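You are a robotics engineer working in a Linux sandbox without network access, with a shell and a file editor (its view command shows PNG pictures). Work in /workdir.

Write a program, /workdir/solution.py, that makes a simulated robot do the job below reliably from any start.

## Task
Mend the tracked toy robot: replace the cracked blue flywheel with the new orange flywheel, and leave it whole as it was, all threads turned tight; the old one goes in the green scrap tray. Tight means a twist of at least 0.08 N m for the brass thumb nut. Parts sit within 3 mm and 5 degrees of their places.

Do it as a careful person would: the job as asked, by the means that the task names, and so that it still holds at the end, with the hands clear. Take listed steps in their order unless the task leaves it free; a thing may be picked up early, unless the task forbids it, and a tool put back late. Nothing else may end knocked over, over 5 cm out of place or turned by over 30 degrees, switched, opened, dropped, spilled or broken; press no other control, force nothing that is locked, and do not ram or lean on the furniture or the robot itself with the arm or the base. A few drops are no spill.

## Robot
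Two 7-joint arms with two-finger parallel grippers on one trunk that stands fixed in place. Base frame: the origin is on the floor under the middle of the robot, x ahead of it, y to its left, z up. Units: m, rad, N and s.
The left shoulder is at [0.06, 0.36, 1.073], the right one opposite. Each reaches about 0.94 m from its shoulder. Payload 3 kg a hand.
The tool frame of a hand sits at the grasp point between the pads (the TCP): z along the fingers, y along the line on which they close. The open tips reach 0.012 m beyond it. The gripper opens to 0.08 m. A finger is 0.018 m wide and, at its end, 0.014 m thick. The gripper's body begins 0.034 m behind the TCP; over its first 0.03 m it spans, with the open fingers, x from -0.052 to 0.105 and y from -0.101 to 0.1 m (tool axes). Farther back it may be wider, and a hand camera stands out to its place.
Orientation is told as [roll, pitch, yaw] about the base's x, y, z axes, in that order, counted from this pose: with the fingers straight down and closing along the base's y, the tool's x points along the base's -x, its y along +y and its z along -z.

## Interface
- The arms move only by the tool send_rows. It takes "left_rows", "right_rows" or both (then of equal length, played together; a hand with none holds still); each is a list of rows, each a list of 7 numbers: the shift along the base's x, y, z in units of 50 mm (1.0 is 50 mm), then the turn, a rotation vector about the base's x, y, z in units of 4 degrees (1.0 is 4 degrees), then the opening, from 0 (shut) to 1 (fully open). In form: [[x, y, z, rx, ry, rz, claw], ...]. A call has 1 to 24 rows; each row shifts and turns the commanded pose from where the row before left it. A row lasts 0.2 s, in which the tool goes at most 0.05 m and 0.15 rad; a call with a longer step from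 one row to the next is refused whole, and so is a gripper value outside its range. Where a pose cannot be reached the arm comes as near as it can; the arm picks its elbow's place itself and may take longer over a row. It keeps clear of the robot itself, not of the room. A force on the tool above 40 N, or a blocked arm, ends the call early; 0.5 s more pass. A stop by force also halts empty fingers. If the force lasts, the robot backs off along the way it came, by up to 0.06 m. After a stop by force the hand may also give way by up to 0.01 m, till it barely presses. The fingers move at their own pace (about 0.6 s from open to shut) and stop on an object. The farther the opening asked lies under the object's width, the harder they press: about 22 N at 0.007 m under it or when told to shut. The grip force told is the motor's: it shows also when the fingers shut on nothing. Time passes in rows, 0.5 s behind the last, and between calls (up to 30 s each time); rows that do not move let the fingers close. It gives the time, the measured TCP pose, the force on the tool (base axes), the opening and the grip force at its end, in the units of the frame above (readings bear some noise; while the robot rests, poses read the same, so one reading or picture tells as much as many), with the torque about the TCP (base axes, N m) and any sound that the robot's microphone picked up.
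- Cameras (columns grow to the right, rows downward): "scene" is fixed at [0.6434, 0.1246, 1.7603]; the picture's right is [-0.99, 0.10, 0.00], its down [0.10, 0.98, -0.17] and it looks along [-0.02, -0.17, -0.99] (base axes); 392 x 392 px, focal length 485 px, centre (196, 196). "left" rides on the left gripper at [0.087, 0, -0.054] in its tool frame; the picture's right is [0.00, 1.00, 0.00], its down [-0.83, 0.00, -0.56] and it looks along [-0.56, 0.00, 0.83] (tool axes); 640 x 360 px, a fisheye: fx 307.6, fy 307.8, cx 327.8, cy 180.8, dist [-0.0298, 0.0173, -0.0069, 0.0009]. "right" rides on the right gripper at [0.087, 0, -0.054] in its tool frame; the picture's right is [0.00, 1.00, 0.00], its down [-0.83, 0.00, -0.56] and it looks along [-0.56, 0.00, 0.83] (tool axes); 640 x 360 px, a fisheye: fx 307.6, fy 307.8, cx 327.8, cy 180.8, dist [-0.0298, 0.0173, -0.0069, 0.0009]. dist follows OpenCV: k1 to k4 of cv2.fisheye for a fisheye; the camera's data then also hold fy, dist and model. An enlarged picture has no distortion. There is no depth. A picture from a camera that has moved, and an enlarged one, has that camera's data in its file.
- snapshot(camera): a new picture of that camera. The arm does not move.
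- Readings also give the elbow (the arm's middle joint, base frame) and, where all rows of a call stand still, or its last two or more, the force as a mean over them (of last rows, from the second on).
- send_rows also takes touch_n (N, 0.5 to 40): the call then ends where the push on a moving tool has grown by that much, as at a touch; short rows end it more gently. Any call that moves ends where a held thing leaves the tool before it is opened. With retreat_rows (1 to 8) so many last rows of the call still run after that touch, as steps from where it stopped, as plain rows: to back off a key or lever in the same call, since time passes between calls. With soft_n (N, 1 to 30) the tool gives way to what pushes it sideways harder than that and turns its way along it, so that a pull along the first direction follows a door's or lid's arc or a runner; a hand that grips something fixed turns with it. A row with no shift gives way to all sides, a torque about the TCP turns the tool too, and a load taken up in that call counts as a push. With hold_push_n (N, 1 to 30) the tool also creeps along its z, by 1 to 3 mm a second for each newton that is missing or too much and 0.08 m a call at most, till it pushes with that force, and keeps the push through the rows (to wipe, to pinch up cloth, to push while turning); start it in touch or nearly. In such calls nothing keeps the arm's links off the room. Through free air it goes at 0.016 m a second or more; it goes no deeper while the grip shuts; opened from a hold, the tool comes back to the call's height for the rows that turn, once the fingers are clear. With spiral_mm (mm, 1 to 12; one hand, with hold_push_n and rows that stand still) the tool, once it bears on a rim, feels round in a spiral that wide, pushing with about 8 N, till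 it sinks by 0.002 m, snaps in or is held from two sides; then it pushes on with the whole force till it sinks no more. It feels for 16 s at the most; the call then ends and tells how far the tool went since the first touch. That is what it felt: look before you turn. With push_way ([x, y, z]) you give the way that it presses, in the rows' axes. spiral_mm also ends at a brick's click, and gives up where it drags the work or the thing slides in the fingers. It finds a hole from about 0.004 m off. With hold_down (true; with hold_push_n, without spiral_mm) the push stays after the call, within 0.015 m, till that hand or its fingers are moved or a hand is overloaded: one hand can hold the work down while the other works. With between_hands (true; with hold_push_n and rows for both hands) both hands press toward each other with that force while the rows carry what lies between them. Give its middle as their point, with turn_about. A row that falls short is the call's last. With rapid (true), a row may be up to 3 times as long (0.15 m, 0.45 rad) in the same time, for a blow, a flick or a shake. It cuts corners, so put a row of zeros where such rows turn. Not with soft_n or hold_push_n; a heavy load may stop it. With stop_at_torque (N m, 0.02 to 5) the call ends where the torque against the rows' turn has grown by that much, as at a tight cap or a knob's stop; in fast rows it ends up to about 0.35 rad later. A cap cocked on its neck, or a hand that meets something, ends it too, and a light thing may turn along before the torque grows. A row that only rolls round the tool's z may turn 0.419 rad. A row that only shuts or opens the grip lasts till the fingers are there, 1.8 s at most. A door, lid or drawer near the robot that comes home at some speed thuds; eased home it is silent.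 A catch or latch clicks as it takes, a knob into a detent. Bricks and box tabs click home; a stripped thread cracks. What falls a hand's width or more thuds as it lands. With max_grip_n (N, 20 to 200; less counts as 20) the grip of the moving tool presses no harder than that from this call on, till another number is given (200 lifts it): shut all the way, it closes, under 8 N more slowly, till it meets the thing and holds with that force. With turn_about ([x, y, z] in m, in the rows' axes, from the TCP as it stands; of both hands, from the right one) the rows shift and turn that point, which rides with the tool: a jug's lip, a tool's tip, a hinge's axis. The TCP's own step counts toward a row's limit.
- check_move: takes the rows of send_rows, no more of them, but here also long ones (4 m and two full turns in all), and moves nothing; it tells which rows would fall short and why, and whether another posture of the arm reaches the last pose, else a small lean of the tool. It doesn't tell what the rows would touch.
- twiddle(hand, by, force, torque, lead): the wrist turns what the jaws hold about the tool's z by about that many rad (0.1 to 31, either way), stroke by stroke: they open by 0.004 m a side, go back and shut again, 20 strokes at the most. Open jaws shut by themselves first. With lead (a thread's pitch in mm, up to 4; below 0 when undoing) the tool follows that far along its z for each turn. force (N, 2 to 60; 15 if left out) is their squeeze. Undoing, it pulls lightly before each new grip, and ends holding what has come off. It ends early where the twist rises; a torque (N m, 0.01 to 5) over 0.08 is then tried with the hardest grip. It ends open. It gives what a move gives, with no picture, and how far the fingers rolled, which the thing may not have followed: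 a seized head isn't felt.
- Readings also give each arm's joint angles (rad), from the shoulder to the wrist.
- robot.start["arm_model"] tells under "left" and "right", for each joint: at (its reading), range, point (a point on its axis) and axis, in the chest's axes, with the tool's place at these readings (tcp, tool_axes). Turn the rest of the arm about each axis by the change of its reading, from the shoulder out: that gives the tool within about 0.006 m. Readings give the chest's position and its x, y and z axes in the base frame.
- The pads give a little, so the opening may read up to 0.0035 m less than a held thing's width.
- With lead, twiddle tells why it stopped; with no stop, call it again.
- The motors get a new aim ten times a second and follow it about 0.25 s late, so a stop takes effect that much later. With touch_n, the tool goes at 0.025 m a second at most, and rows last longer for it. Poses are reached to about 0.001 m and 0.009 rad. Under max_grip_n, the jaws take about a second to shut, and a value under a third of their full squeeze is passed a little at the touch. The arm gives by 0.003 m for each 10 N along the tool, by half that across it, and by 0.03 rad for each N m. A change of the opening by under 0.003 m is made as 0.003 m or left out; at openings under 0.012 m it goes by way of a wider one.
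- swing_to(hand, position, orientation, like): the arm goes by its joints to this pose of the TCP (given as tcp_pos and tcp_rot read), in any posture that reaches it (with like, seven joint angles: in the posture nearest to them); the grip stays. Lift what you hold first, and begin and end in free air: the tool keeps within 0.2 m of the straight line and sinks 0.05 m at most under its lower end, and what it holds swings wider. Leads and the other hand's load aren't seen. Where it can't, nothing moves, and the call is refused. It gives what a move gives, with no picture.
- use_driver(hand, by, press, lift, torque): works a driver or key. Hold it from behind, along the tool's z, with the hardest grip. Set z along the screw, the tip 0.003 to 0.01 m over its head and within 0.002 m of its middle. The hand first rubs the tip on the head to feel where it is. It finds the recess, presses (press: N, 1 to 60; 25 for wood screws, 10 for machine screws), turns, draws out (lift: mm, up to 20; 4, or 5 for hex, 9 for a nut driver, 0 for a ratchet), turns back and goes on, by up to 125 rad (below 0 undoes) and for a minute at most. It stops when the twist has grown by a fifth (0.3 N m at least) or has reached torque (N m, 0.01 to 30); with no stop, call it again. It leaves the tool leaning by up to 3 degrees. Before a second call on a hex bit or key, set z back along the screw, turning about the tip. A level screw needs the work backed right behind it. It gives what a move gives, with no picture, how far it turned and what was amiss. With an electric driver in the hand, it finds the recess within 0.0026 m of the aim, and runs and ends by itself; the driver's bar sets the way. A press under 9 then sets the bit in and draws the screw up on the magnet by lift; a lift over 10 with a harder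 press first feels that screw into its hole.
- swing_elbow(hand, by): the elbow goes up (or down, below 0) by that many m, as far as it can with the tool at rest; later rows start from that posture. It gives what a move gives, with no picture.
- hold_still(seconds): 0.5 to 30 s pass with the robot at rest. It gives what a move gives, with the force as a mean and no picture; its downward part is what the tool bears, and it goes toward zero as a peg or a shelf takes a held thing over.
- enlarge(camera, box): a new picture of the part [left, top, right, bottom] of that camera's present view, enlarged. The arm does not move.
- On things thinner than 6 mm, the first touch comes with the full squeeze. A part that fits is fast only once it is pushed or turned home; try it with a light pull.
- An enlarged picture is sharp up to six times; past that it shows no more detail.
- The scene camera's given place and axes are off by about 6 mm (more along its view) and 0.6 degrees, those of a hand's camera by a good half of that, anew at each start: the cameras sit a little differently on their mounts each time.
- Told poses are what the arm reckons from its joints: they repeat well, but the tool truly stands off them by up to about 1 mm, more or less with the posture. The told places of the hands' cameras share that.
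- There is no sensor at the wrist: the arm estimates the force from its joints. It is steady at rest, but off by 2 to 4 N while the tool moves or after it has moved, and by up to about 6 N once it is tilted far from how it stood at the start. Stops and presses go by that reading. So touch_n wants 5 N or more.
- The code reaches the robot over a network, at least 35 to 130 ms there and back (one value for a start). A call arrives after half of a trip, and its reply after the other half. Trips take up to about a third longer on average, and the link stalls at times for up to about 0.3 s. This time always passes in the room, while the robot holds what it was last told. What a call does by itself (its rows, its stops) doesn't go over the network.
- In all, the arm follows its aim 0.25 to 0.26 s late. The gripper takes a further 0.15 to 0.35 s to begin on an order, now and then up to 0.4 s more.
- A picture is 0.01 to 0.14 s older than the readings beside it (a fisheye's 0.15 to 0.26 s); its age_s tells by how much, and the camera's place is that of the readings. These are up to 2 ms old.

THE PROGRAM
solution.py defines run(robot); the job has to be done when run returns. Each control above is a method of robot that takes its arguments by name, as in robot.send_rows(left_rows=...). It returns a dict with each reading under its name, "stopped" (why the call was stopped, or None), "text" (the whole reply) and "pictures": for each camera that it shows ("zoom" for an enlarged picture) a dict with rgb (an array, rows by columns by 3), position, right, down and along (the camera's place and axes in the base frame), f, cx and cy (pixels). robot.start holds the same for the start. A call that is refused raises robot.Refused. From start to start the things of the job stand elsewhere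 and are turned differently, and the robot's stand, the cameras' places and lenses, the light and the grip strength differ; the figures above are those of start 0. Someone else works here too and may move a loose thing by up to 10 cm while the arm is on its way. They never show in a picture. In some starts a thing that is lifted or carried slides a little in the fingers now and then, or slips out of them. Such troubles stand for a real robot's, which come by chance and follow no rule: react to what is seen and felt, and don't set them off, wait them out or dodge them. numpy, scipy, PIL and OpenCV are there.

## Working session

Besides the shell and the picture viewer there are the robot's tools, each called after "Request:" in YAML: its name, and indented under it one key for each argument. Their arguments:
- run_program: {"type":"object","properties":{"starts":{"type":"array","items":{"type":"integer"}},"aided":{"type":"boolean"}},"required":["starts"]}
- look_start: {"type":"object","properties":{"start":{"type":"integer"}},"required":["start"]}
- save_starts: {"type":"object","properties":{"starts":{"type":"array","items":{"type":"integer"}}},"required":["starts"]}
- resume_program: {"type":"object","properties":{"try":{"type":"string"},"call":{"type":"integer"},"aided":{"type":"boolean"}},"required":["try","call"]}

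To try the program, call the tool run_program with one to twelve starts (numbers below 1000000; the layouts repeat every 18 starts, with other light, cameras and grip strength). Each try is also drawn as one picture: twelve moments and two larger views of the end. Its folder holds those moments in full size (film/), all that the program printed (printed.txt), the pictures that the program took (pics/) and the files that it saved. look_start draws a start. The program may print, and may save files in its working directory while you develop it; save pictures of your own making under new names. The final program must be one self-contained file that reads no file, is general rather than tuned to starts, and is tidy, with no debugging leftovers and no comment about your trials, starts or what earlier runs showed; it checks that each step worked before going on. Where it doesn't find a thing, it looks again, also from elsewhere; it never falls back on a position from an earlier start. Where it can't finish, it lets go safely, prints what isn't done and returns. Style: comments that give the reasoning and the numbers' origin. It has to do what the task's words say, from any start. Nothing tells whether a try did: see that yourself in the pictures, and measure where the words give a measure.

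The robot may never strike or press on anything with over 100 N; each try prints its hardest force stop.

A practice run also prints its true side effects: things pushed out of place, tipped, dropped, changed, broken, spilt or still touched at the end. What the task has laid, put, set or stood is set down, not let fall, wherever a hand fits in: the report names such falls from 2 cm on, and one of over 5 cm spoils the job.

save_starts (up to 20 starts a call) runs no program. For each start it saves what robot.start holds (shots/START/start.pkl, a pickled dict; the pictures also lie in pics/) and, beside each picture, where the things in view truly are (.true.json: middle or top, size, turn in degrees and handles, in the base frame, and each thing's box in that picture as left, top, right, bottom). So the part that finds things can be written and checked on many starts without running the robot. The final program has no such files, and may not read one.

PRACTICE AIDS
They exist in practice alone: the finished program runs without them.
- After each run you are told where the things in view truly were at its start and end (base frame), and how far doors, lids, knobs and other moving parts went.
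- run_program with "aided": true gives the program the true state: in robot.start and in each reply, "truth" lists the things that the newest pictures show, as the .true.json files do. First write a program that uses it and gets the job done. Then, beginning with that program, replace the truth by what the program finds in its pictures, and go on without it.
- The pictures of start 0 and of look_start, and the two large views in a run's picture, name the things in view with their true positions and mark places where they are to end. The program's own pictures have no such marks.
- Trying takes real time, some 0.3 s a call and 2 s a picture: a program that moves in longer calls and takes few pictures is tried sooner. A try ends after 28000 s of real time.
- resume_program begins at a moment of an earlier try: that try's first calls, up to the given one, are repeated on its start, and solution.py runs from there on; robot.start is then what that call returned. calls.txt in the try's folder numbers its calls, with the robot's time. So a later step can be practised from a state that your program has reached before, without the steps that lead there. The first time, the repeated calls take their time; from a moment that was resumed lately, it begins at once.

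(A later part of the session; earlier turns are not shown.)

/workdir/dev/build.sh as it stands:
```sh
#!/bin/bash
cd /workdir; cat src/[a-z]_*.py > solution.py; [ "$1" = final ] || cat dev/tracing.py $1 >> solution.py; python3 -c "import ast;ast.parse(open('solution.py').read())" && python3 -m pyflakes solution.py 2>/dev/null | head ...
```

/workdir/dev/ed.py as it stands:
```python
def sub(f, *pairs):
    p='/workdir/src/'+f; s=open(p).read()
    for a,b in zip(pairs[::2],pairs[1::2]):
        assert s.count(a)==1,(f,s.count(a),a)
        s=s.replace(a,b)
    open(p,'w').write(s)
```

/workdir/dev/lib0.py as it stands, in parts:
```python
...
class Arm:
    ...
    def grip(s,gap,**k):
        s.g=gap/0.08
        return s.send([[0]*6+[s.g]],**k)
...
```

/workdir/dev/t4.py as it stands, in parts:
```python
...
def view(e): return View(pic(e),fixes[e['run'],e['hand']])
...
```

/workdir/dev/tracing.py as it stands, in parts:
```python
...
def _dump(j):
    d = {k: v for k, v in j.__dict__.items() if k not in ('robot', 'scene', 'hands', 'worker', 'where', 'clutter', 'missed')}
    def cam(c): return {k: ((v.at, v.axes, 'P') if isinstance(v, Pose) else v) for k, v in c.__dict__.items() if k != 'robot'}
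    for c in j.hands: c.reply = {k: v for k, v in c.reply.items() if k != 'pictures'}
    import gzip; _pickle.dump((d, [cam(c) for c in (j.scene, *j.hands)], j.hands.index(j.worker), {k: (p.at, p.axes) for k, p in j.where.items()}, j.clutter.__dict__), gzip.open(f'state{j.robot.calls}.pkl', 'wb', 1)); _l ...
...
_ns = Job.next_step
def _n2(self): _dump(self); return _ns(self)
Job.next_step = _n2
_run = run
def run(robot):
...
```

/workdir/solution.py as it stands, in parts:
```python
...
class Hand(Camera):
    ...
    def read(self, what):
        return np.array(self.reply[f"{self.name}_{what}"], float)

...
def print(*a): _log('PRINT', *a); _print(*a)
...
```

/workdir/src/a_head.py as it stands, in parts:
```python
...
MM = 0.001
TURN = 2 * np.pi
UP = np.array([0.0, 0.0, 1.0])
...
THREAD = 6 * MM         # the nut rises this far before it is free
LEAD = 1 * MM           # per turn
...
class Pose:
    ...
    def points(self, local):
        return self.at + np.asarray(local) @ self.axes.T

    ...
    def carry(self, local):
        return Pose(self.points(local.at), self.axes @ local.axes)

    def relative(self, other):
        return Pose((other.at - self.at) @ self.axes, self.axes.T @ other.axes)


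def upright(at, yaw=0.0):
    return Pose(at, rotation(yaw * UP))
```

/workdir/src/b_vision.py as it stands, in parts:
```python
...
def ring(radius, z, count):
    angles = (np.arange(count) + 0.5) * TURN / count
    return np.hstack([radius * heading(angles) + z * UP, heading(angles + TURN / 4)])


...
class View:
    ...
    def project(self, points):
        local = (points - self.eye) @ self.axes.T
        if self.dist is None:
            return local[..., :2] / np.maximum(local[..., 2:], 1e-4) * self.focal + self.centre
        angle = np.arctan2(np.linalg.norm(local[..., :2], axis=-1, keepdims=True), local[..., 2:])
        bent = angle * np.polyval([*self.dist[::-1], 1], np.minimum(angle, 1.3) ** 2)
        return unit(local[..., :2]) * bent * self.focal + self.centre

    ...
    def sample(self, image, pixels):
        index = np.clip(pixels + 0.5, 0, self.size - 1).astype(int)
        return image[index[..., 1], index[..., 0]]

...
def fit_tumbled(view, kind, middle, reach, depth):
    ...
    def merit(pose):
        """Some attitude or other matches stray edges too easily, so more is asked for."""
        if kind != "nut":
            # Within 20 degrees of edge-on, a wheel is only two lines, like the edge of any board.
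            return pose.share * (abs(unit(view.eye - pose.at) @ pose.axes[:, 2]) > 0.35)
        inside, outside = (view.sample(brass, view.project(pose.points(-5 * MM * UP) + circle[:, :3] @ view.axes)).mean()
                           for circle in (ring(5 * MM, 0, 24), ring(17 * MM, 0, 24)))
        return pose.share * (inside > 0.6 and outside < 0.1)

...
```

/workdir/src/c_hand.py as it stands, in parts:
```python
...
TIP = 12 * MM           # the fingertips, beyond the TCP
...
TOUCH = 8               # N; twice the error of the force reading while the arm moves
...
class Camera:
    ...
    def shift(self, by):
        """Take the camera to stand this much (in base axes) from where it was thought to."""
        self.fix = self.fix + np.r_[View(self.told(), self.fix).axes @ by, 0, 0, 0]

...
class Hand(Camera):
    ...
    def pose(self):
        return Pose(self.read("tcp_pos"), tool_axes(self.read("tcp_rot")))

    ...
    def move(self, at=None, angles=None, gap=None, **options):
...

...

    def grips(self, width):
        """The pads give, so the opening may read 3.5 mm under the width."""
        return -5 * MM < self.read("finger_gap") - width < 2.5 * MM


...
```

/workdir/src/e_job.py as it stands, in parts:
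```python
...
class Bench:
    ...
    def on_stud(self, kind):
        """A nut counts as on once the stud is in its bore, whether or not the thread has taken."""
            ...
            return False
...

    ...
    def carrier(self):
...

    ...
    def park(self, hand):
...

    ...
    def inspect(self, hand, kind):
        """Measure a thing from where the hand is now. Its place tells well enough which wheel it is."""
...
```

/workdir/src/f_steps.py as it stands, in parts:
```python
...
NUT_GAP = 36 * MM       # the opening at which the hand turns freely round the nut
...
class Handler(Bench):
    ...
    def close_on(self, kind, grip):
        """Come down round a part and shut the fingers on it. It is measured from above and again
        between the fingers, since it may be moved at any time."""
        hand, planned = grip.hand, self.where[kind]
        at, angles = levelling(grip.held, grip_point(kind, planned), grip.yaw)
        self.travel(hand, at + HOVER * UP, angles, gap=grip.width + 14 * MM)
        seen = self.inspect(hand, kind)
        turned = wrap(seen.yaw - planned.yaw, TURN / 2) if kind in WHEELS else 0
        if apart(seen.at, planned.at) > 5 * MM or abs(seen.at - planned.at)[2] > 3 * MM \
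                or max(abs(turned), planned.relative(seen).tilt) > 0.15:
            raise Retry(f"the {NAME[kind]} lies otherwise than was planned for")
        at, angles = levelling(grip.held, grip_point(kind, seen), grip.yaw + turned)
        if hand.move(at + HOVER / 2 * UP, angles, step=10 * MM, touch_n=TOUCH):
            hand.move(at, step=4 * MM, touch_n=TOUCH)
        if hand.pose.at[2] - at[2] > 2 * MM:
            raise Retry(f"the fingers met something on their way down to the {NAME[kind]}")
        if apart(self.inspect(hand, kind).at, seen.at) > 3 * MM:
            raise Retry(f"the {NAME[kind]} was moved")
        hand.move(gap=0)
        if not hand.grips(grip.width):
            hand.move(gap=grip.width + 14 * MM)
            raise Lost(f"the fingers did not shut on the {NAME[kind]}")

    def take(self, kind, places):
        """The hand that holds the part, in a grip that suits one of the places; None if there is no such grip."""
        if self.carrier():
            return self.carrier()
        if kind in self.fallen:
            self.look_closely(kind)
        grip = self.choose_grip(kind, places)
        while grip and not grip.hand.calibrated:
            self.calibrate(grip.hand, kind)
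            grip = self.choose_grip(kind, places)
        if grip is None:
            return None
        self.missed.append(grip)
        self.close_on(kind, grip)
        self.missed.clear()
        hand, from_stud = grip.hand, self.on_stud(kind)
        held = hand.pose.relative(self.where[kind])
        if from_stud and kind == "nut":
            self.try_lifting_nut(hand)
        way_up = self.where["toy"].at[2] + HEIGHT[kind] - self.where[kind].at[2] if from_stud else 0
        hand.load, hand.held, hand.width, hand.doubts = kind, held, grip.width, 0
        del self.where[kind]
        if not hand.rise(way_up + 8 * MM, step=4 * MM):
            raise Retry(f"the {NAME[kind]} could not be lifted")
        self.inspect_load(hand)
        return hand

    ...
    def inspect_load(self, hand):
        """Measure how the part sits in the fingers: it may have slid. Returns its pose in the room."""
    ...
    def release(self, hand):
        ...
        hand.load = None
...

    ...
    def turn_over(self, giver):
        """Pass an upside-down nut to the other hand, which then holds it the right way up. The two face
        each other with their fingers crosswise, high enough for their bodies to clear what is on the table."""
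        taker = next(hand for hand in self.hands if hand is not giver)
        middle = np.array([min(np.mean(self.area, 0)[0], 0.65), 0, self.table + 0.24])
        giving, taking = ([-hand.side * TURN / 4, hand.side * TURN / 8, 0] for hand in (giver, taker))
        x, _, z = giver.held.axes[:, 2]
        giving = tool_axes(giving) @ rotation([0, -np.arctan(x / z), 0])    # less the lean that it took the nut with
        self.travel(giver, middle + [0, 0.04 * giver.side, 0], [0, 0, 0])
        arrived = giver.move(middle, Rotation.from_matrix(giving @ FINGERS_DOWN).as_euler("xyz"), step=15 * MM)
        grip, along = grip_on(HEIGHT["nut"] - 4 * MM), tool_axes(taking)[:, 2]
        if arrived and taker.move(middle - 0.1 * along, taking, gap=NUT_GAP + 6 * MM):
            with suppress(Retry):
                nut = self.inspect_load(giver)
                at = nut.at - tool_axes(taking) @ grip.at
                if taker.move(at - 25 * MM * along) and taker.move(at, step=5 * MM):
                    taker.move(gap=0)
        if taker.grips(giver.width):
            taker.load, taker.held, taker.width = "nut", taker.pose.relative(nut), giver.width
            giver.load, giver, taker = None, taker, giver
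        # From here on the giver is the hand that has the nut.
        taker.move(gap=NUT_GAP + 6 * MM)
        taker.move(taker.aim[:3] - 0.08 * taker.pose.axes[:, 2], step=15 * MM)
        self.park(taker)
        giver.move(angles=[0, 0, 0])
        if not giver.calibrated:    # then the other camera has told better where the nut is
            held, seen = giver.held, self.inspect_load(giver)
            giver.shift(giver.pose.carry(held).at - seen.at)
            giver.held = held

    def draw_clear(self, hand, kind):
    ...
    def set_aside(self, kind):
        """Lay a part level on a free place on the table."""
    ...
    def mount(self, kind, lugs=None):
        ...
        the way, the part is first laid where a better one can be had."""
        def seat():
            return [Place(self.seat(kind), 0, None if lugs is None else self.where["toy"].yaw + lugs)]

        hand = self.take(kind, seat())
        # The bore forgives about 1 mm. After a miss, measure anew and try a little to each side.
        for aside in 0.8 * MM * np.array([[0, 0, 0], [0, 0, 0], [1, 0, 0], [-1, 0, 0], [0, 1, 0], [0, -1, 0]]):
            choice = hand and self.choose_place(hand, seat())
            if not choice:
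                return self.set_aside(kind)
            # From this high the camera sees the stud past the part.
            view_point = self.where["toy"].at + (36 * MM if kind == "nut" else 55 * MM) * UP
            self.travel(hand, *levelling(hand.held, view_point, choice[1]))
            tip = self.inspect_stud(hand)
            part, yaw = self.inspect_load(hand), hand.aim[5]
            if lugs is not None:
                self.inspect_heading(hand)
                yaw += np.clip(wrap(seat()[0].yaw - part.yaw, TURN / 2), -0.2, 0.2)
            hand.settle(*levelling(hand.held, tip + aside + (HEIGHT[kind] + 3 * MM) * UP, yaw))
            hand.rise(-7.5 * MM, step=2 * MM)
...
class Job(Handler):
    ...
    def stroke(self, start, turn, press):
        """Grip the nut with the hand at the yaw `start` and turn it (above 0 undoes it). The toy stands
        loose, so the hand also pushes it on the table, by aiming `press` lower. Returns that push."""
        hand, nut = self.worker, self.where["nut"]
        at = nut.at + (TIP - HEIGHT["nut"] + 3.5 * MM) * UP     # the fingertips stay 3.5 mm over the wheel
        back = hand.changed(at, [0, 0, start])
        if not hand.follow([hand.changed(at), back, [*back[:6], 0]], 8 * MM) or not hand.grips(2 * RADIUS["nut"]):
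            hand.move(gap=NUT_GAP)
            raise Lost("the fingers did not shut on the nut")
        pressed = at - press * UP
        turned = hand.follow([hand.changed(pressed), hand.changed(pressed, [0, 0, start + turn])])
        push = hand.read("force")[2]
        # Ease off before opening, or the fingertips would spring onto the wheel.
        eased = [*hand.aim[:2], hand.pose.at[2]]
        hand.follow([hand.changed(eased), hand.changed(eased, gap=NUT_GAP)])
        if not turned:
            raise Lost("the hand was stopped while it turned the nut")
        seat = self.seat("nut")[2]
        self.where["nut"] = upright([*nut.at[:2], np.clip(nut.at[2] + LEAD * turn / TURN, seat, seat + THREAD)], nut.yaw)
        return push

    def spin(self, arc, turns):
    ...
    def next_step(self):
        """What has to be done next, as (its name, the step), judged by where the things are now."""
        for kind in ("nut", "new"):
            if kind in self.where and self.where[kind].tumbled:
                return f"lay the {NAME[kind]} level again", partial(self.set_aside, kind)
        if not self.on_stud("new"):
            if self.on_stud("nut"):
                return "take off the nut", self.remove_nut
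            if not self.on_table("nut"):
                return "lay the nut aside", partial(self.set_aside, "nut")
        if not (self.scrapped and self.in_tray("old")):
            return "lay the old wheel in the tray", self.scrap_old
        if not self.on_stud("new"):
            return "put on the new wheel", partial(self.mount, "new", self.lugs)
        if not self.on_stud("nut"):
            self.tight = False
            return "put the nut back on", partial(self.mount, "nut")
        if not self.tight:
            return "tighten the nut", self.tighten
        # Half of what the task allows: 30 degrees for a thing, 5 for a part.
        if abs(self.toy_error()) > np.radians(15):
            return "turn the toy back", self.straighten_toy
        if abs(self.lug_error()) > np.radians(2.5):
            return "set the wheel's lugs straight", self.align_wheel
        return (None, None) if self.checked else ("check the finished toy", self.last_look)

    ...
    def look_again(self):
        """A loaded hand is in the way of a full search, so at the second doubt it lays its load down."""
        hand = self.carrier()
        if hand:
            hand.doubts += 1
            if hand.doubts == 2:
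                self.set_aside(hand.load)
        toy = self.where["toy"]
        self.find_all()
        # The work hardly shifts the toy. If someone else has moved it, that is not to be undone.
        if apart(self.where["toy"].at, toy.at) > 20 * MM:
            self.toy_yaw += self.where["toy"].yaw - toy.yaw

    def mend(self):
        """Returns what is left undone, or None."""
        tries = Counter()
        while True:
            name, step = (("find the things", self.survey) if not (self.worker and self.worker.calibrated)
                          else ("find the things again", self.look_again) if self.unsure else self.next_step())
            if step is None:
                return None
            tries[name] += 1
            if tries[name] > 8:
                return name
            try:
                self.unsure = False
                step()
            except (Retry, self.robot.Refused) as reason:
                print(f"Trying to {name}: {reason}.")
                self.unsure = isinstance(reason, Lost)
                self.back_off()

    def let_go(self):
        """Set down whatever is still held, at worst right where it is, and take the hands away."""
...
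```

```bash
cd /workdir; cp -r src dev/src_pre_tidy; dev/build.sh final; awk 'length>120{print FILENAME":"FNR": "length}' src/*.py; python3 - <<'E'
import ast,re
s=open('solution.py').read()
t=ast.parse(s)
names=set()
for n in ast.walk(t):
    if isinstance(n,(ast.FunctionDef,ast.ClassDef)): names.add(n.name)
    if isinstance(n,ast.Assign):
        for x in n.targets:
            for y in ast.walk(x):
                if isinstance(y,ast.Name): names.add(y.id)
                if isinstance(y,ast.Attribute): names.add(y.attr)
    if isinstance(n,(ast.Import,ast.ImportFrom)):
        for a in n.names: names.add(a.asname or a.name)
for n in sorted(names):
    if len(re.findall(r'\b'+n+r'\b',s))<2: print('unused',n)
E
python3 -m pyflakes solution.py; ls runs | tail -5; ls runs/036_start2053 | head -30; cat runs/036_start2053/printed.txt; tail -3 runs/036_start2053/calls.txt
```

```text
1863 solution.py
src/b_vision.py:357: 121
src/f_steps.py:398: 121
038_start2053
039_start2053
040_start2053
041_start2053
042_start2053
calls.txt
film.png
map.png
p001.png
p002.png
p003.png
p004.png
p005.png
p006.png
p007.png
p008.png
p009.png
p010.png
p011.png
p012.png
p013.png
p014.png
p015.png
p016.png
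p017.png
p018.png
p019.png
p020.png
p021.png
p022.png
p023.png
p024.png
p025.png
p026.png
p027.png
The toy robot is mended.
234 359.6 s enlarge
235 359.8 s enlarge
236 359.9 s enlarge
python3.13: No module named pyflakes
```

```bash
cd /workdir; cat dev/ed.py; python3 - <<'E'
exec(open('dev/ed.py').read())
sub('b_vision.py', '''        inside, outside = (view.sample(brass, view.project(pose.points(-5 * MM * UP) + circle[:, :3] @ view.axes)).mean()
                           for circle in (ring(5 * MM, 0, 24), ring(17 * MM, 0, 24)))
''', '''        head = pose.points(-5 * MM * UP)
        inside, outside = (view.sample(brass, view.project(head + ring(radius, 0, 24)[:, :3] @ view.axes)).mean()
                           for radius in (5 * MM, 17 * MM))
''')
E
cat runs/0[2-3]*/printed.txt | sort | uniq -c | sort -rn | head -40
```

```text
def sub(f, *pairs):
    p='/workdir/src/'+f; s=open(p).read()
    for a,b in zip(pairs[::2],pairs[1::2]):
        assert s.count(a)==1,(f,s.count(a),a)
        s=s.replace(a,b)
    open(p,'w').write(s)
     34 The toy robot is mended.
      8 Trying to take off the nut: the hand has no room to turn the nut.
      8 Trying to set the wheel's lugs straight: the hand has no room to turn the wheel.
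      8 Trying to lay the thumb nut level again: there is no way to take the thumb nut.
      8 Trying to lay the old wheel in the tray: the blue flywheel is not where it was.
      8    - there is no way to take the thumb nut.
      6    - there is no way to take the orange flywheel.
      5 Trying to lay the thumb nut level again: the thumb nut lies otherwise than was planned for.
      4 Trying to take off the nut: the nut is not free of the thread yet.
      4 Trying to put the nut back on: the stud is not where it was.
      4 Trying to put on the new wheel: there is no way to take the orange flywheel.
      4 Trying to put on the new wheel: the orange flywheel is not where it was.
      3 Trying to take off the nut: the nut is not on the wheel as it was.
      3 Traceback (most recent call last):
      3     try: _run(_Rb(robot))
      3          ~~~~^^^^^^^^^^^^
      3 
      2 the hand was stopped while it turned the nut
      2 carrier right was left
      2 UnboundLocalError: cannot access local variable 'j' where it is not associated with a value
      2 Trying to tighten the nut: the nut does not get tight.
      2 Trying to take off the nut: the left hand was stopped on its way.
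      2 Trying to put the nut back on: there is no way to take the thumb nut.
      2 Trying to put the nut back on: the thumb nut lies otherwise than was planned for.
      2 Trying to put the nut back on: the left hand was stopped on its way.
      2 Trying to put on the new wheel: the orange flywheel could not be seen from enough sides.
      2 Trying to lay the old wheel in the tray: the tray stands otherwise than was planned for.
      2 Trying to find the things again: the left hand was stopped on its way.
      2 Not done: could not take off the nut, nor do what comes after it.
      2   File "solution.py", line 1893, in _run
      2   File "solution.py", line 1866, in run
      2    ok []
      2    ok ([-191.0, 112.0, -63.0], 0)
      2     arc = j.over_nut(); j.inspect_toy(); _print(_rel(j), 'press', j.press)
      2           ^
      1 wheel 0.036 0.003 28.6 4.9 t139.0 n139.0 w178.0
      1 wheel 0.036 0.003 -28.6 4.8 t139.0 n139.0 w149.0
      1 wheel 0.03 0.004 5.7 4.5 t139.0 n139.0 w-177.0
      1 wheel 0.03 0.004 -3.4 5.2 t139.0 n139.0 w179.0
      1 wheel 0.03 0.002 28.6 3.2 t139.0 n139.0 w177.0
```

```bash
cd /workdir; python3 - <<'E'
exec(open('dev/ed.py').read())
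sub('f_steps.py',
'''        seat = self.seat("nut")[2]
        self.where["nut"] = upright([*nut.at[:2], np.clip(nut.at[2] + LEAD * turn / TURN, seat, seat + THREAD)], nut.yaw)
''','''        seat = self.seat("nut")[2]
        height = np.clip(nut.at[2] + LEAD * turn / TURN, seat, seat + THREAD)
        self.where["nut"] = upright([*nut.at[:2], height], nut.yaw)
''',
'''        if taker.grips(giver.width):
            taker.load, taker.held, taker.width = "nut", taker.pose.relative(nut), giver.width
            giver.load, giver, taker = None, taker, giver
        # From here on the giver is the hand that has the nut.
        taker.move(gap=NUT_GAP + 6 * MM)
        taker.move(taker.aim[:3] - 0.08 * taker.pose.axes[:, 2], step=15 * MM)
        self.park(taker)
        giver.move(angles=[0, 0, 0])
        if not giver.calibrated:    # then the other camera has told better where the nut is
            held, seen = giver.held, self.inspect_load(giver)
            giver.shift(giver.pose.carry(held).at - seen.at)
            giver.held = held
''','''        if taker.grips(giver.width):
            taker.hold("nut", taker.pose.relative(nut), giver.width)
            giver.load = None
        full, empty = (taker, giver) if taker.load else (giver, taker)
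        empty.move(gap=NUT_GAP + 6 * MM)
        empty.move(empty.aim[:3] - 0.08 * empty.pose.axes[:, 2], step=15 * MM)
        self.park(empty)
        full.move(angles=[0, 0, 0])
        if not full.calibrated:     # then the other camera has told better where the nut is
            held, seen = full.held, self.inspect_load(full)
            full.shift(full.pose.carry(held).at - seen.at)
            full.held = held
''',
'''        hand.load, hand.held, hand.width, hand.doubts = kind, held, grip.width, 0
''','''        hand.hold(kind, held, grip.width)
''',
'''            if not choice:
                return self.set_aside(kind)
''','''            if not choice:
                self.set_aside(kind)
                return
''',
'''                self.inspect(hand, kind)
                return None
''','''                self.inspect(hand, kind)
                return
''',
'''        hand = self.carrier()
        if hand:
            with suppress(Retry):
                self.set_aside(hand.load)
''','''        hand = self.carrier()
        if hand:
            with suppress(Retry, self.robot.Refused):
                self.set_aside(hand.load)
''',
'''            with suppress(Retry):
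                self.park(hand)
''','''            with suppress(Retry, self.robot.Refused):
                self.park(hand)
''',
'''            name, step = (("find the things", self.survey) if not (self.worker and self.worker.calibrated)
                          else ("find the things again", self.look_again) if self.unsure else self.next_step())
''','''            name, step = self.next_step()
''',
'''        for kind in ("nut", "new"):
            if kind in self.where and self.where[kind].tumbled:
''','''        if not (self.worker and self.worker.calibrated):
            return "find the things", self.survey
        if self.unsure:
            return "find the things again", self.look_again
        for kind in ("nut", "new"):
            if kind in self.where and self.where[kind].tumbled:
''')
sub('c_hand.py',
'''    def grips(self, width):
''','''    def hold(self, kind, held, width):
        self.load, self.held, self.width, self.doubts = kind, held, width, 0

    def grips(self, width):
''')
s=open('dev/tracing.py').read()
s=s.replace("def _n2(self): _dump(self); return _ns(self)","def _n2(self):\n    if self.worker and self.worker.calibrated and not self.unsure: _dump(self)\n    return _ns(self)")
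open('dev/tracing.py','w').write(s)
E
sed -n '/def let_go/,$p' src/f_steps.py; cat dev/drop.sh; cat dev/resume.sh
```

```text
    def let_go(self):
        """Set down whatever is still held, at worst right where it is, and take the hands away."""
        hand = self.carrier()
        if hand:
            with suppress(Retry, self.robot.Refused):
                self.set_aside(hand.load)
            if hand.load:
                hand.move([*hand.aim[:2], self.table + TIP], step=3 * MM, touch_n=TOUCH)
                self.release(hand)
        for hand in self.hands:
            with suppress(Retry, self.robot.Refused):
                self.park(hand)


def run(robot):
    job = Job(robot)
    undone = job.mend()
    job.let_go()
    print(f"Not done: could not {undone}, nor do what comes after it." if undone else "The toy robot is mended.")
#!/bin/bash
# drop.sh run call kind "list of argument tuples"
cd /workdir; cat dev/xbase2.py dev/xbase3.py > dev/x.py; cat >> dev/x.py <<F
def _run(robot):
    j = _load(robot, '/workdir/runs/$1/state$2.pkl')
    if not _level(j, '$3'): return
    for a in $4:
        _dropat(j, '$3', *a)
        if not _level(j, '$3'): break
F
dev/build.sh dev/x.py
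#!/bin/bash
# resume.sh run call : build a program that goes on from that state
cd /workdir; cat > dev/x.py <<F
def _run(robot):
    j = _load(robot, '/workdir/runs/$1/state$2.pkl')
    $3
    undone = j.mend(); j.let_go(); print('undone', undone)
F
dev/build.sh dev/x.py
```

```bash
cd /workdir; python3 - <<'E'
exec(open('dev/ed.py').read())
sub('f_steps.py',
'''        hand = self.carrier()
        if hand:
            with suppress(Retry, self.robot.Refused):
                self.set_aside(hand.load)
            if hand.load:
                hand.move([*hand.aim[:2], self.table + TIP], step=3 * MM, touch_n=TOUCH)
                self.release(hand)
        for hand in self.hands:
            with suppress(Retry, self.robot.Refused):
                self.park(hand)
''','''        if self.carrier():
            with suppress(Retry, self.robot.Refused):
                self.set_aside(self.carrier().load)
        for hand in self.hands:
            with suppress(Retry, self.robot.Refused):
                if hand.load:
                    hand.move([*hand.aim[:2], self.table + TIP], step=3 * MM, touch_n=TOUCH)
                    self.release(hand)
                self.park(hand)

    def undone(self):
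        done = {"the old wheel laid in the tray": self.scrapped, "the new wheel put on": self.on_stud("new"),
                "the nut tightened on it": self.tight, "the finished toy checked": self.checked}
        return [goal for goal in done if not done[goal]]
''',
'''    undone = job.mend()
    job.let_go()
    print(f"Not done: could not {undone}, nor do what comes after it." if undone else "The toy robot is mended.")
''','''    failed_step = job.mend()
    job.let_go()
    if failed_step:
        print(f"Could not {failed_step}. Not done: {', '.join(job.undone())}.")
    else:
        print("The toy robot is mended.")
''',
'''        """Returns what is left undone, or None."""
''','''        """Take one step after another. Returns the name of the step that had to be given up, or None."""
''')
E
dev/build.sh
```

```text
1995 solution.py
```

Request:
run_program:
  starts: [180,181,182,183,184,185,186,187,188]

```text
start 180: the program ran to its end; ended at 585 s after 393 calls; force stops 0; side effects: none; picture: runs/043_start180/film.png
truly, at the start (base frame, m): tracked toy robot middle [0.819, -0.136, 0.833], turned -117.0 degrees; orange flywheel middle [0.726, 0.2, 0.805], turned 54.0 degrees; brass thumb nut middle [0.821, -0.132, 0.863], turned -117.0 degrees; cracked blue flywheel middle [0.821, -0.132, 0.851], turned -117.0 degrees; green scrap tray top [0.693, -0.004, 0.804], turned 94.0 degrees; green scrap tray middle [0.693, -0.004, 0.813], turned 94.0 degrees; blue armour brick middle [0.991, 0.325, 0.842], turned 10.0 degrees
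truly, at the end (base frame, m): tracked toy robot middle [0.817, -0.133, 0.833], turned -117.0 degrees; orange flywheel middle [0.82, -0.129, 0.851], turned 65.0 degrees; brass thumb nut middle [0.819, -0.129, 0.863], turned 93.0 degrees; cracked blue flywheel middle [0.693, -0.006, 0.809], turned -93.0 degrees; green scrap tray top [0.693, -0.004, 0.804], turned 94.0 degrees
truly, parts that move: red score dial turns from 0 (shut) to 200 (open) degrees: 0 at the start, 0 to 0 on the way, 0 at the end; blue score dial turns from 0 (shut) to 200 (open) degrees: 0 at the start, 0 to 0 on the way, 0 at the end; white flipper toy robot rear wheels turns from 0 (shut) to 360 (open) degrees: -0 at the start, -0 to -0 on the way, -0 at the end; grey scoop of the white robot turns from 0 (shut) to 70 (open) degrees: -0 at the start, -0 to -0 on the way, -0 at the end; white flipper toy robot front wheels turns from 0 (shut) to 360 (open) degrees: -0 at the start, -0 to -0 on the way, -0 at the end
The toy robot is mended.

start 181: the program ran to its end; ended at 440 s after 302 calls; force stops 0; side effects: none; picture: runs/043_start181/film.png
truly, at the start (base frame, m): tracked toy robot middle [0.612, 0.015, 0.833], turned -93.0 degrees; orange flywheel middle [0.708, 0.218, 0.805], turned -86.0 degrees; brass thumb nut middle [0.612, 0.019, 0.863], turned -93.0 degrees; cracked blue flywheel middle [0.612, 0.019, 0.851], turned -93.0 degrees; green scrap tray top [0.69, -0.13, 0.804], turned -87.0 degrees; green scrap tray middle [0.69, -0.13, 0.813], turned -87.0 degrees; blue armour brick middle [0.891, 0.375, 0.842], turned 10.0 degrees; trophy cup middle [0.885, 0.05, 0.853], turned -100.0 degrees; white flipper toy robot rear wheels middle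 [0.894, 0.375, 0.811], turned to -0.0 degrees (shut 0.0, open 360.0); white flipper toy robot middle [0.931, 0.382, 0.819], turned 10.0 degrees
truly, at the end (base frame, m): tracked toy robot middle [0.615, 0.016, 0.833], turned -93.0 degrees; orange flywheel middle [0.616, 0.021, 0.851], turned -92.0 degrees; brass thumb nut middle [0.616, 0.021, 0.863], turned 63.0 degrees; cracked blue flywheel middle [0.689, -0.131, 0.809], turned -77.0 degrees; green scrap tray top [0.69, -0.13, 0.804], turned -87.0 degrees
truly, parts that move: white flipper toy robot rear wheels turns from 0 (shut) to 360 (open) degrees: -0 at the start, -0 to -0 on the way, -0 at the end; red score dial turns from 0 (shut) to 200 (open) degrees: 0 at the start, 0 to 0 on the way, 0 at the end; blue score dial turns from 0 (shut) to 200 (open) degrees: 0 at the start, 0 to 0 on the way, 0 at the end; white flipper toy robot front wheels turns from 0 (shut) to 360 (open) degrees: -0 at the start, -0 to -0 on the way, -0 at the end; grey scoop of the white robot turns from 0 (shut) to 70 (open) degrees: -0 at the start, -0 to -0 on the way, -0 at the end
Trying to put on the new wheel: the left hand was stopped on its way.
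The toy robot is mended.

start 182: the program ran to its end; ended at 393 s after 263 calls; force stops 0; side effects: none; picture: runs/043_start182/film.png
truly, at the start (base frame, m): tracked toy robot middle [0.537, 0.091, 0.833], turned -145.0 degrees; orange flywheel middle [0.513, 0.21, 0.805], turned 144.0 degrees; brass thumb nut middle [0.54, 0.093, 0.863], turned -145.0 degrees; cracked blue flywheel middle [0.54, 0.093, 0.851], turned -145.0 degrees; green scrap tray top [0.59, -0.08, 0.804], turned -87.0 degrees; green scrap tray middle [0.59, -0.08, 0.813], turned -87.0 degrees; blue armour brick middle [0.791, 0.425, 0.842], turned 10.0 degrees; white flipper toy robot rear wheels middle [0.794, 0.425, 0.811], turned to -0.0 degrees (shut 0.0, open 360.0); trophy cup middle [0.785, 0.1, 0.853], turned -100.0 degrees; white flipper toy robot middle [0.831, 0.432, 0.819], turned 10.0 degrees; grey scoop of the white robot middle [0.848, 0.435, 0.824], turned to -0.0 degrees (shut 0.0, open 70.0); white flipper toy robot front wheels middle [0.838, 0.433, 0.811], turned to -0.0 degrees (shut 0.0, open 360.0); blue score dial middle [0.803, -0.119, 0.817], turned to 0.0 degrees (shut 0.0, open 200.0); red score dial middle [0.803, -0.027, 0.817], turned to 0.0 degrees (shut 0.0, open 200.0)
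truly, at the end (base frame, m): tracked toy robot middle [0.538, 0.097, 0.833], turned -157.0 degrees; orange flywheel middle [0.543, 0.098, 0.851], turned -156.0 degrees; brass thumb nut middle [0.542, 0.099, 0.863], turned 2.0 degrees; cracked blue flywheel middle [0.591, -0.079, 0.809], turned -144.0 degrees; green scrap tray top [0.59, -0.08, 0.804], turned -87.0 degrees
truly, parts that move: white flipper toy robot rear wheels turns from 0 (shut) to 360 (open) degrees: -0 at the start, -0 to -0 on the way, -0 at the end; grey scoop of the white robot turns from 0 (shut) to 70 (open) degrees: -0 at the start, -0 to -0 on the way, -0 at the end; white flipper toy robot front wheels turns from 0 (shut) to 360 (open) degrees: -0 at the start, -0 to -0 on the way, -0 at the end; blue score dial turns from 0 (shut) to 200 (open) degrees: 0 at the start, 0 to 0 on the way, 0 at the end; red score dial turns from 0 (shut) to 200 (open) degrees: 0 at the start, 0 to 0 on the way, 0 at the end
The toy robot is mended.

start 183: the program ran to its end; ended at 586 s after 411 calls; force stops 0; side effects: none; picture: runs/043_start183/film.png
truly, at the start (base frame, m): tracked toy robot middle [0.718, -0.019, 0.833], turned -178.0 degrees; orange flywheel middle [0.62, 0.113, 0.805], turned 143.0 degrees; brass thumb nut middle [0.722, -0.018, 0.863], turned -178.0 degrees; cracked blue flywheel middle [0.722, -0.019, 0.851], turned -178.0 degrees; green scrap tray top [0.639, -0.153, 0.804], turned 60.0 degrees; green scrap tray middle [0.639, -0.153, 0.813], turned 60.0 degrees; blue armour brick middle [0.841, 0.275, 0.842], turned 10.0 degrees; white flipper toy robot rear wheels middle [0.844, 0.275, 0.811], turned to -0.0 degrees (shut 0.0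, open 360.0); white flipper toy robot middle [0.881, 0.282, 0.819], turned 10.0 degrees; grey scoop of the white robot middle [0.898, 0.285, 0.824], turned to -0.0 degrees (shut 0.0, open 70.0); white flipper toy robot front wheels middle [0.888, 0.283, 0.811], turned to -0.0 degrees (shut 0.0, open 360.0); trophy cup middle [0.835, -0.05, 0.853], turned -100.0 degrees; blue score dial middle [0.853, -0.269, 0.817], turned to 0.0 degrees (shut 0.0, open 200.0); red score dial middle [0.853, -0.177, 0.817], turned to 0.0 degrees (shut 0.0, open 200.0)
truly, at the end (base frame, m): tracked toy robot middle [0.708, -0.015, 0.833], turned 172.0 degrees; orange flywheel middle [0.713, -0.015, 0.851], turned 173.0 degrees; brass thumb nut middle [0.713, -0.015, 0.863], turned 3.0 degrees; cracked blue flywheel middle [0.641, -0.153, 0.809], turned -176.0 degrees; green scrap tray top [0.639, -0.153, 0.804], turned 60.0 degrees
truly, parts that move: white flipper toy robot rear wheels turns from 0 (shut) to 360 (open) degrees: -0 at the start, -0 to -0 on the way, -0 at the end; grey scoop of the white robot turns from 0 (shut) to 70 (open) degrees: -0 at the start, -0 to -0 on the way, -0 at the end; white flipper toy robot front wheels turns from 0 (shut) to 360 (open) degrees: -0 at the start, -0 to -0 on the way, -0 at the end; blue score dial turns from 0 (shut) to 200 (open) degrees: 0 at the start, 0 to 0 on the way, 0 at the end; red score dial turns from 0 (shut) to 200 (open) degrees: 0 at the start, 0 to 0 on the way, 0 at the end; dial turns from 0 (shut) to 355 (open) degrees: 0 at the start, 0 to 0 on the way, 0 at the end; bell plunger slides from 0 (shut) to 6 (open) mm: -0 at the start, -0 to -0 on the way, -0 at the end
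Trying to put the nut back on: the thumb nut is not where it was.
The toy robot is mended.

start 184: the program ran to its end; ended at 443 s after 282 calls; force stops 0; side effects: none; picture: runs/043_start184/film.png
truly, at the start (base frame, m): tracked toy robot middle [0.717, 0.019, 0.833], turned -132.0 degrees; orange flywheel middle [0.799, 0.185, 0.805], turned -160.0 degrees; brass thumb nut middle [0.72, 0.022, 0.863], turned -132.0 degrees; cracked blue flywheel middle [0.72, 0.022, 0.851], turned -132.0 degrees; green scrap tray top [0.74, -0.13, 0.804], turned -87.0 degrees; green scrap tray middle [0.74, -0.13, 0.813], turned -87.0 degrees
truly, at the end (base frame, m): tracked toy robot middle [0.718, 0.019, 0.833], turned -143.0 degrees; orange flywheel middle [0.722, 0.021, 0.851], turned -144.0 degrees; brass thumb nut middle [0.722, 0.022, 0.863], turned 40.0 degrees; cracked blue flywheel middle [0.74, -0.13, 0.809], turned -118.0 degrees; green scrap tray top [0.74, -0.13, 0.804], turned -87.0 degrees
truly, parts that move: red score dial turns from 0 (shut) to 200 (open) degrees: 0 at the start, 0 to 0 on the way, 0 at the end; blue score dial turns from 0 (shut) to 200 (open) degrees: 0 at the start, 0 to 0 on the way, 0 at the end; white flipper toy robot rear wheels turns from 0 (shut) to 360 (open) degrees: -0 at the start, -0 to -0 on the way, -0 at the end; white flipper toy robot front wheels turns from 0 (shut) to 360 (open) degrees: -0 at the start, -0 to -0 on the way, -0 at the end; grey scoop of the white robot turns from 0 (shut) to 70 (open) degrees: -0 at the start, -0 to -0 on the way, -0 at the end
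The toy robot is mended.

start 185: the program ran to its end; ended at 409 s after 285 calls; force stops 1, the hardest at 40 N; side effects: none; picture: runs/043_start185/film.png
truly, at the start (base frame, m): tracked toy robot middle [0.646, 0.035, 0.833], turned -145.0 degrees; orange flywheel middle [0.766, 0.016, 0.805], turned -61.0 degrees; brass thumb nut middle [0.65, 0.038, 0.863], turned -145.0 degrees; cracked blue flywheel middle [0.65, 0.038, 0.851], turned -145.0 degrees; green scrap tray top [0.69, -0.13, 0.804], turned -87.0 degrees; green scrap tray middle [0.69, -0.13, 0.813], turned -87.0 degrees
truly, at the end (base frame, m): tracked toy robot middle [0.646, 0.038, 0.833], turned -145.0 degrees; orange flywheel middle [0.65, 0.041, 0.851], turned -146.0 degrees; brass thumb nut middle [0.65, 0.041, 0.863], turned 0.0 degrees; cracked blue flywheel middle [0.691, -0.13, 0.809], turned -148.0 degrees; green scrap tray top [0.69, -0.13, 0.804], turned -87.0 degrees
truly, parts that move: red score dial turns from 0 (shut) to 200 (open) degrees: 0 at the start, 0 to 0 on the way, 0 at the end; blue score dial turns from 0 (shut) to 200 (open) degrees: 0 at the start, 0 to 0 on the way, 0 at the end; white flipper toy robot rear wheels turns from 0 (shut) to 360 (open) degrees: -0 at the start, -0 to -0 on the way, -0 at the end; white flipper toy robot front wheels turns from 0 (shut) to 360 (open) degrees: -0 at the start, -0 to -0 on the way, -0 at the end; grey scoop of the white robot turns from 0 (shut) to 70 (open) degrees: -0 at the start, -0 to -0 on the way, -0 at the end
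Trying to tighten the nut: the hand was stopped while it turned the nut.
Trying to turn the toy back: the toy's heading cannot be made out.
The toy robot is mended.

start 186: the program ran to its end; ended at 366 s after 228 calls; force stops 0; side effects: none; picture: runs/043_start186/film.png
truly, at the start (base frame, m): tracked toy robot middle [0.595, 0.141, 0.833], turned -159.0 degrees; orange flywheel middle [0.599, 0.27, 0.805], turned -131.0 degrees; brass thumb nut middle [0.6, 0.143, 0.863], turned -159.0 degrees; cracked blue flywheel middle [0.6, 0.143, 0.851], turned -159.0 degrees; green scrap tray top [0.59, -0.08, 0.804], turned -87.0 degrees; green scrap tray middle [0.59, -0.08, 0.813], turned -87.0 degrees; blue score dial middle [0.803, -0.118, 0.817], turned to 0.0 degrees (shut 0.0, open 200.0); red score dial middle [0.803, -0.027, 0.817], turned to 0.0 degrees (shut 0.0, open 200.0); trophy cup middle [0.785, 0.1, 0.853], turned -100.0 degrees; index card middle [0.95, -0.07, 0.8], turned -87.0 degrees
truly, at the end (base frame, m): tracked toy robot middle [0.594, 0.143, 0.833], turned -170.0 degrees; orange flywheel middle [0.597, 0.144, 0.851], turned -170.0 degrees; brass thumb nut middle [0.598, 0.144, 0.863], turned -22.0 degrees; cracked blue flywheel middle [0.589, -0.079, 0.809], turned -159.0 degrees; green scrap tray top [0.59, -0.08, 0.804], turned -87.0 degrees
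truly, parts that move: blue score dial turns from 0 (shut) to 200 (open) degrees: 0 at the start, 0 to 0 on the way, 0 at the end; red score dial turns from 0 (shut) to 200 (open) degrees: 0 at the start, 0 to 0 on the way, 0 at the end; white flipper toy robot rear wheels turns from 0 (shut) to 360 (open) degrees: -0 at the start, -0 to -0 on the way, -0 at the end; grey scoop of the white robot turns from 0 (shut) to 70 (open) degrees: -0 at the start, -0 to -0 on the way, -0 at the end; white flipper toy robot front wheels turns from 0 (shut) to 360 (open) degrees: -0 at the start, -0 to -0 on the way, -0 at the end
The toy robot is mended.

start 187: the program ran to its end; ended at 660 s after 388 calls; force stops 0; side effects: none; picture: runs/043_start187/film.png
truly, at the start (base frame, m): tracked toy robot middle [0.755, 0.016, 0.833], turned -126.0 degrees; orange flywheel middle [0.624, 0.008, 0.805], turned -139.0 degrees; brass thumb nut middle [0.757, 0.02, 0.863], turned -126.0 degrees; cracked blue flywheel middle [0.757, 0.02, 0.851], turned -126.0 degrees; green scrap tray top [0.69, -0.13, 0.804], turned -87.0 degrees; green scrap tray middle [0.69, -0.13, 0.813], turned -87.0 degrees
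truly, at the end (base frame, m): tracked toy robot middle [0.753, 0.013, 0.833], turned -124.0 degrees; orange flywheel middle [0.755, 0.017, 0.851], turned -125.0 degrees; brass thumb nut middle [0.81, -0.019, 0.809], turned 61.0 degrees; cracked blue flywheel middle [0.691, -0.131, 0.809], turned -104.0 degrees; green scrap tray top [0.69, -0.13, 0.804], turned -87.0 degrees
truly, parts that move: red score dial turns from 0 (shut) to 200 (open) degrees: 0 at the start, 0 to 0 on the way, 0 at the end; blue score dial turns from 0 (shut) to 200 (open) degrees: 0 at the start, 0 to 0 on the way, 0 at the end; white flipper toy robot rear wheels turns from 0 (shut) to 360 (open) degrees: -0 at the start, -0 to -0 on the way, -0 at the end; grey scoop of the white robot turns from 0 (shut) to 70 (open) degrees: -0 at the start, -0 to -0 on the way, -0 at the end; white flipper toy robot front wheels turns from 0 (shut) to 360 (open) degrees: -0 at the start, -0 to -0 on the way, -0 at the end
Trying to put the nut back on: the left hand was stopped on its way.
Trying to lay the thumb nut level again: there is no way to take the thumb nut where it lies.
Trying to lay the thumb nut level again: there is no way to take the thumb nut where it lies.
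Trying to lay the thumb nut level again: there is no way to take the thumb nut where it lies.
Trying to lay the thumb nut level again: there is no way to take the thumb nut where it lies.
Trying to lay the thumb nut level again: there is no way to take the thumb nut where it lies.
Trying to lay the thumb nut level again: there is no way to take the thumb nut where it lies.
Trying to lay the thumb nut level again: there is no way to take the thumb nut where it lies.
Trying to lay the thumb nut level again: there is no way to take the thumb nut where it lies.
Could not find the things again. Not done: the nut tightened on it, the finished toy checked.

start 188: the program ran to its end; ended at 474 s after 313 calls; force stops 0; side effects: none; picture: runs/043_start188/film.png
truly, at the start (base frame, m): tracked toy robot middle [0.707, 0.046, 0.833], turned -132.0 degrees; orange flywheel middle [0.769, 0.168, 0.805], turned 160.0 degrees; brass thumb nut middle [0.71, 0.05, 0.863], turned -132.0 degrees; cracked blue flywheel middle [0.71, 0.05, 0.851], turned -132.0 degrees; green scrap tray top [0.74, -0.13, 0.804], turned -87.0 degrees; green scrap tray middle [0.74, -0.13, 0.813], turned -87.0 degrees
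truly, at the end (base frame, m): tracked toy robot middle [0.704, 0.054, 0.833], turned -142.0 degrees; orange flywheel middle [0.708, 0.057, 0.851], turned -142.0 degrees; brass thumb nut middle [0.708, 0.057, 0.863], turned 166.0 degrees; cracked blue flywheel middle [0.74, -0.129, 0.809], turned -132.0 degrees; green scrap tray top [0.74, -0.13, 0.804], turned -87.0 degrees
truly, parts that move: red score dial turns from 0 (shut) to 200 (open) degrees: 0 at the start, 0 to 0 on the way, 0 at the end; blue score dial turns from 0 (shut) to 200 (open) degrees: 0 at the start, 0 to 0 on the way, 0 at the end; white flipper toy robot rear wheels turns from 0 (shut) to 360 (open) degrees: -0 at the start, -0 to -0 on the way, -0 at the end; grey scoop of the white robot turns from 0 (shut) to 70 (open) degrees: -0 at the start, -0 to -0 on the way, -0 at the end; white flipper toy robot front wheels turns from 0 (shut) to 360 (open) degrees: -0 at the start, -0 to -0 on the way, -0 at the end
Trying to put the nut back on: the left hand was stopped on its way.
Trying to put the nut back on: the left hand was stopped on its way.
The toy robot is mended.
```

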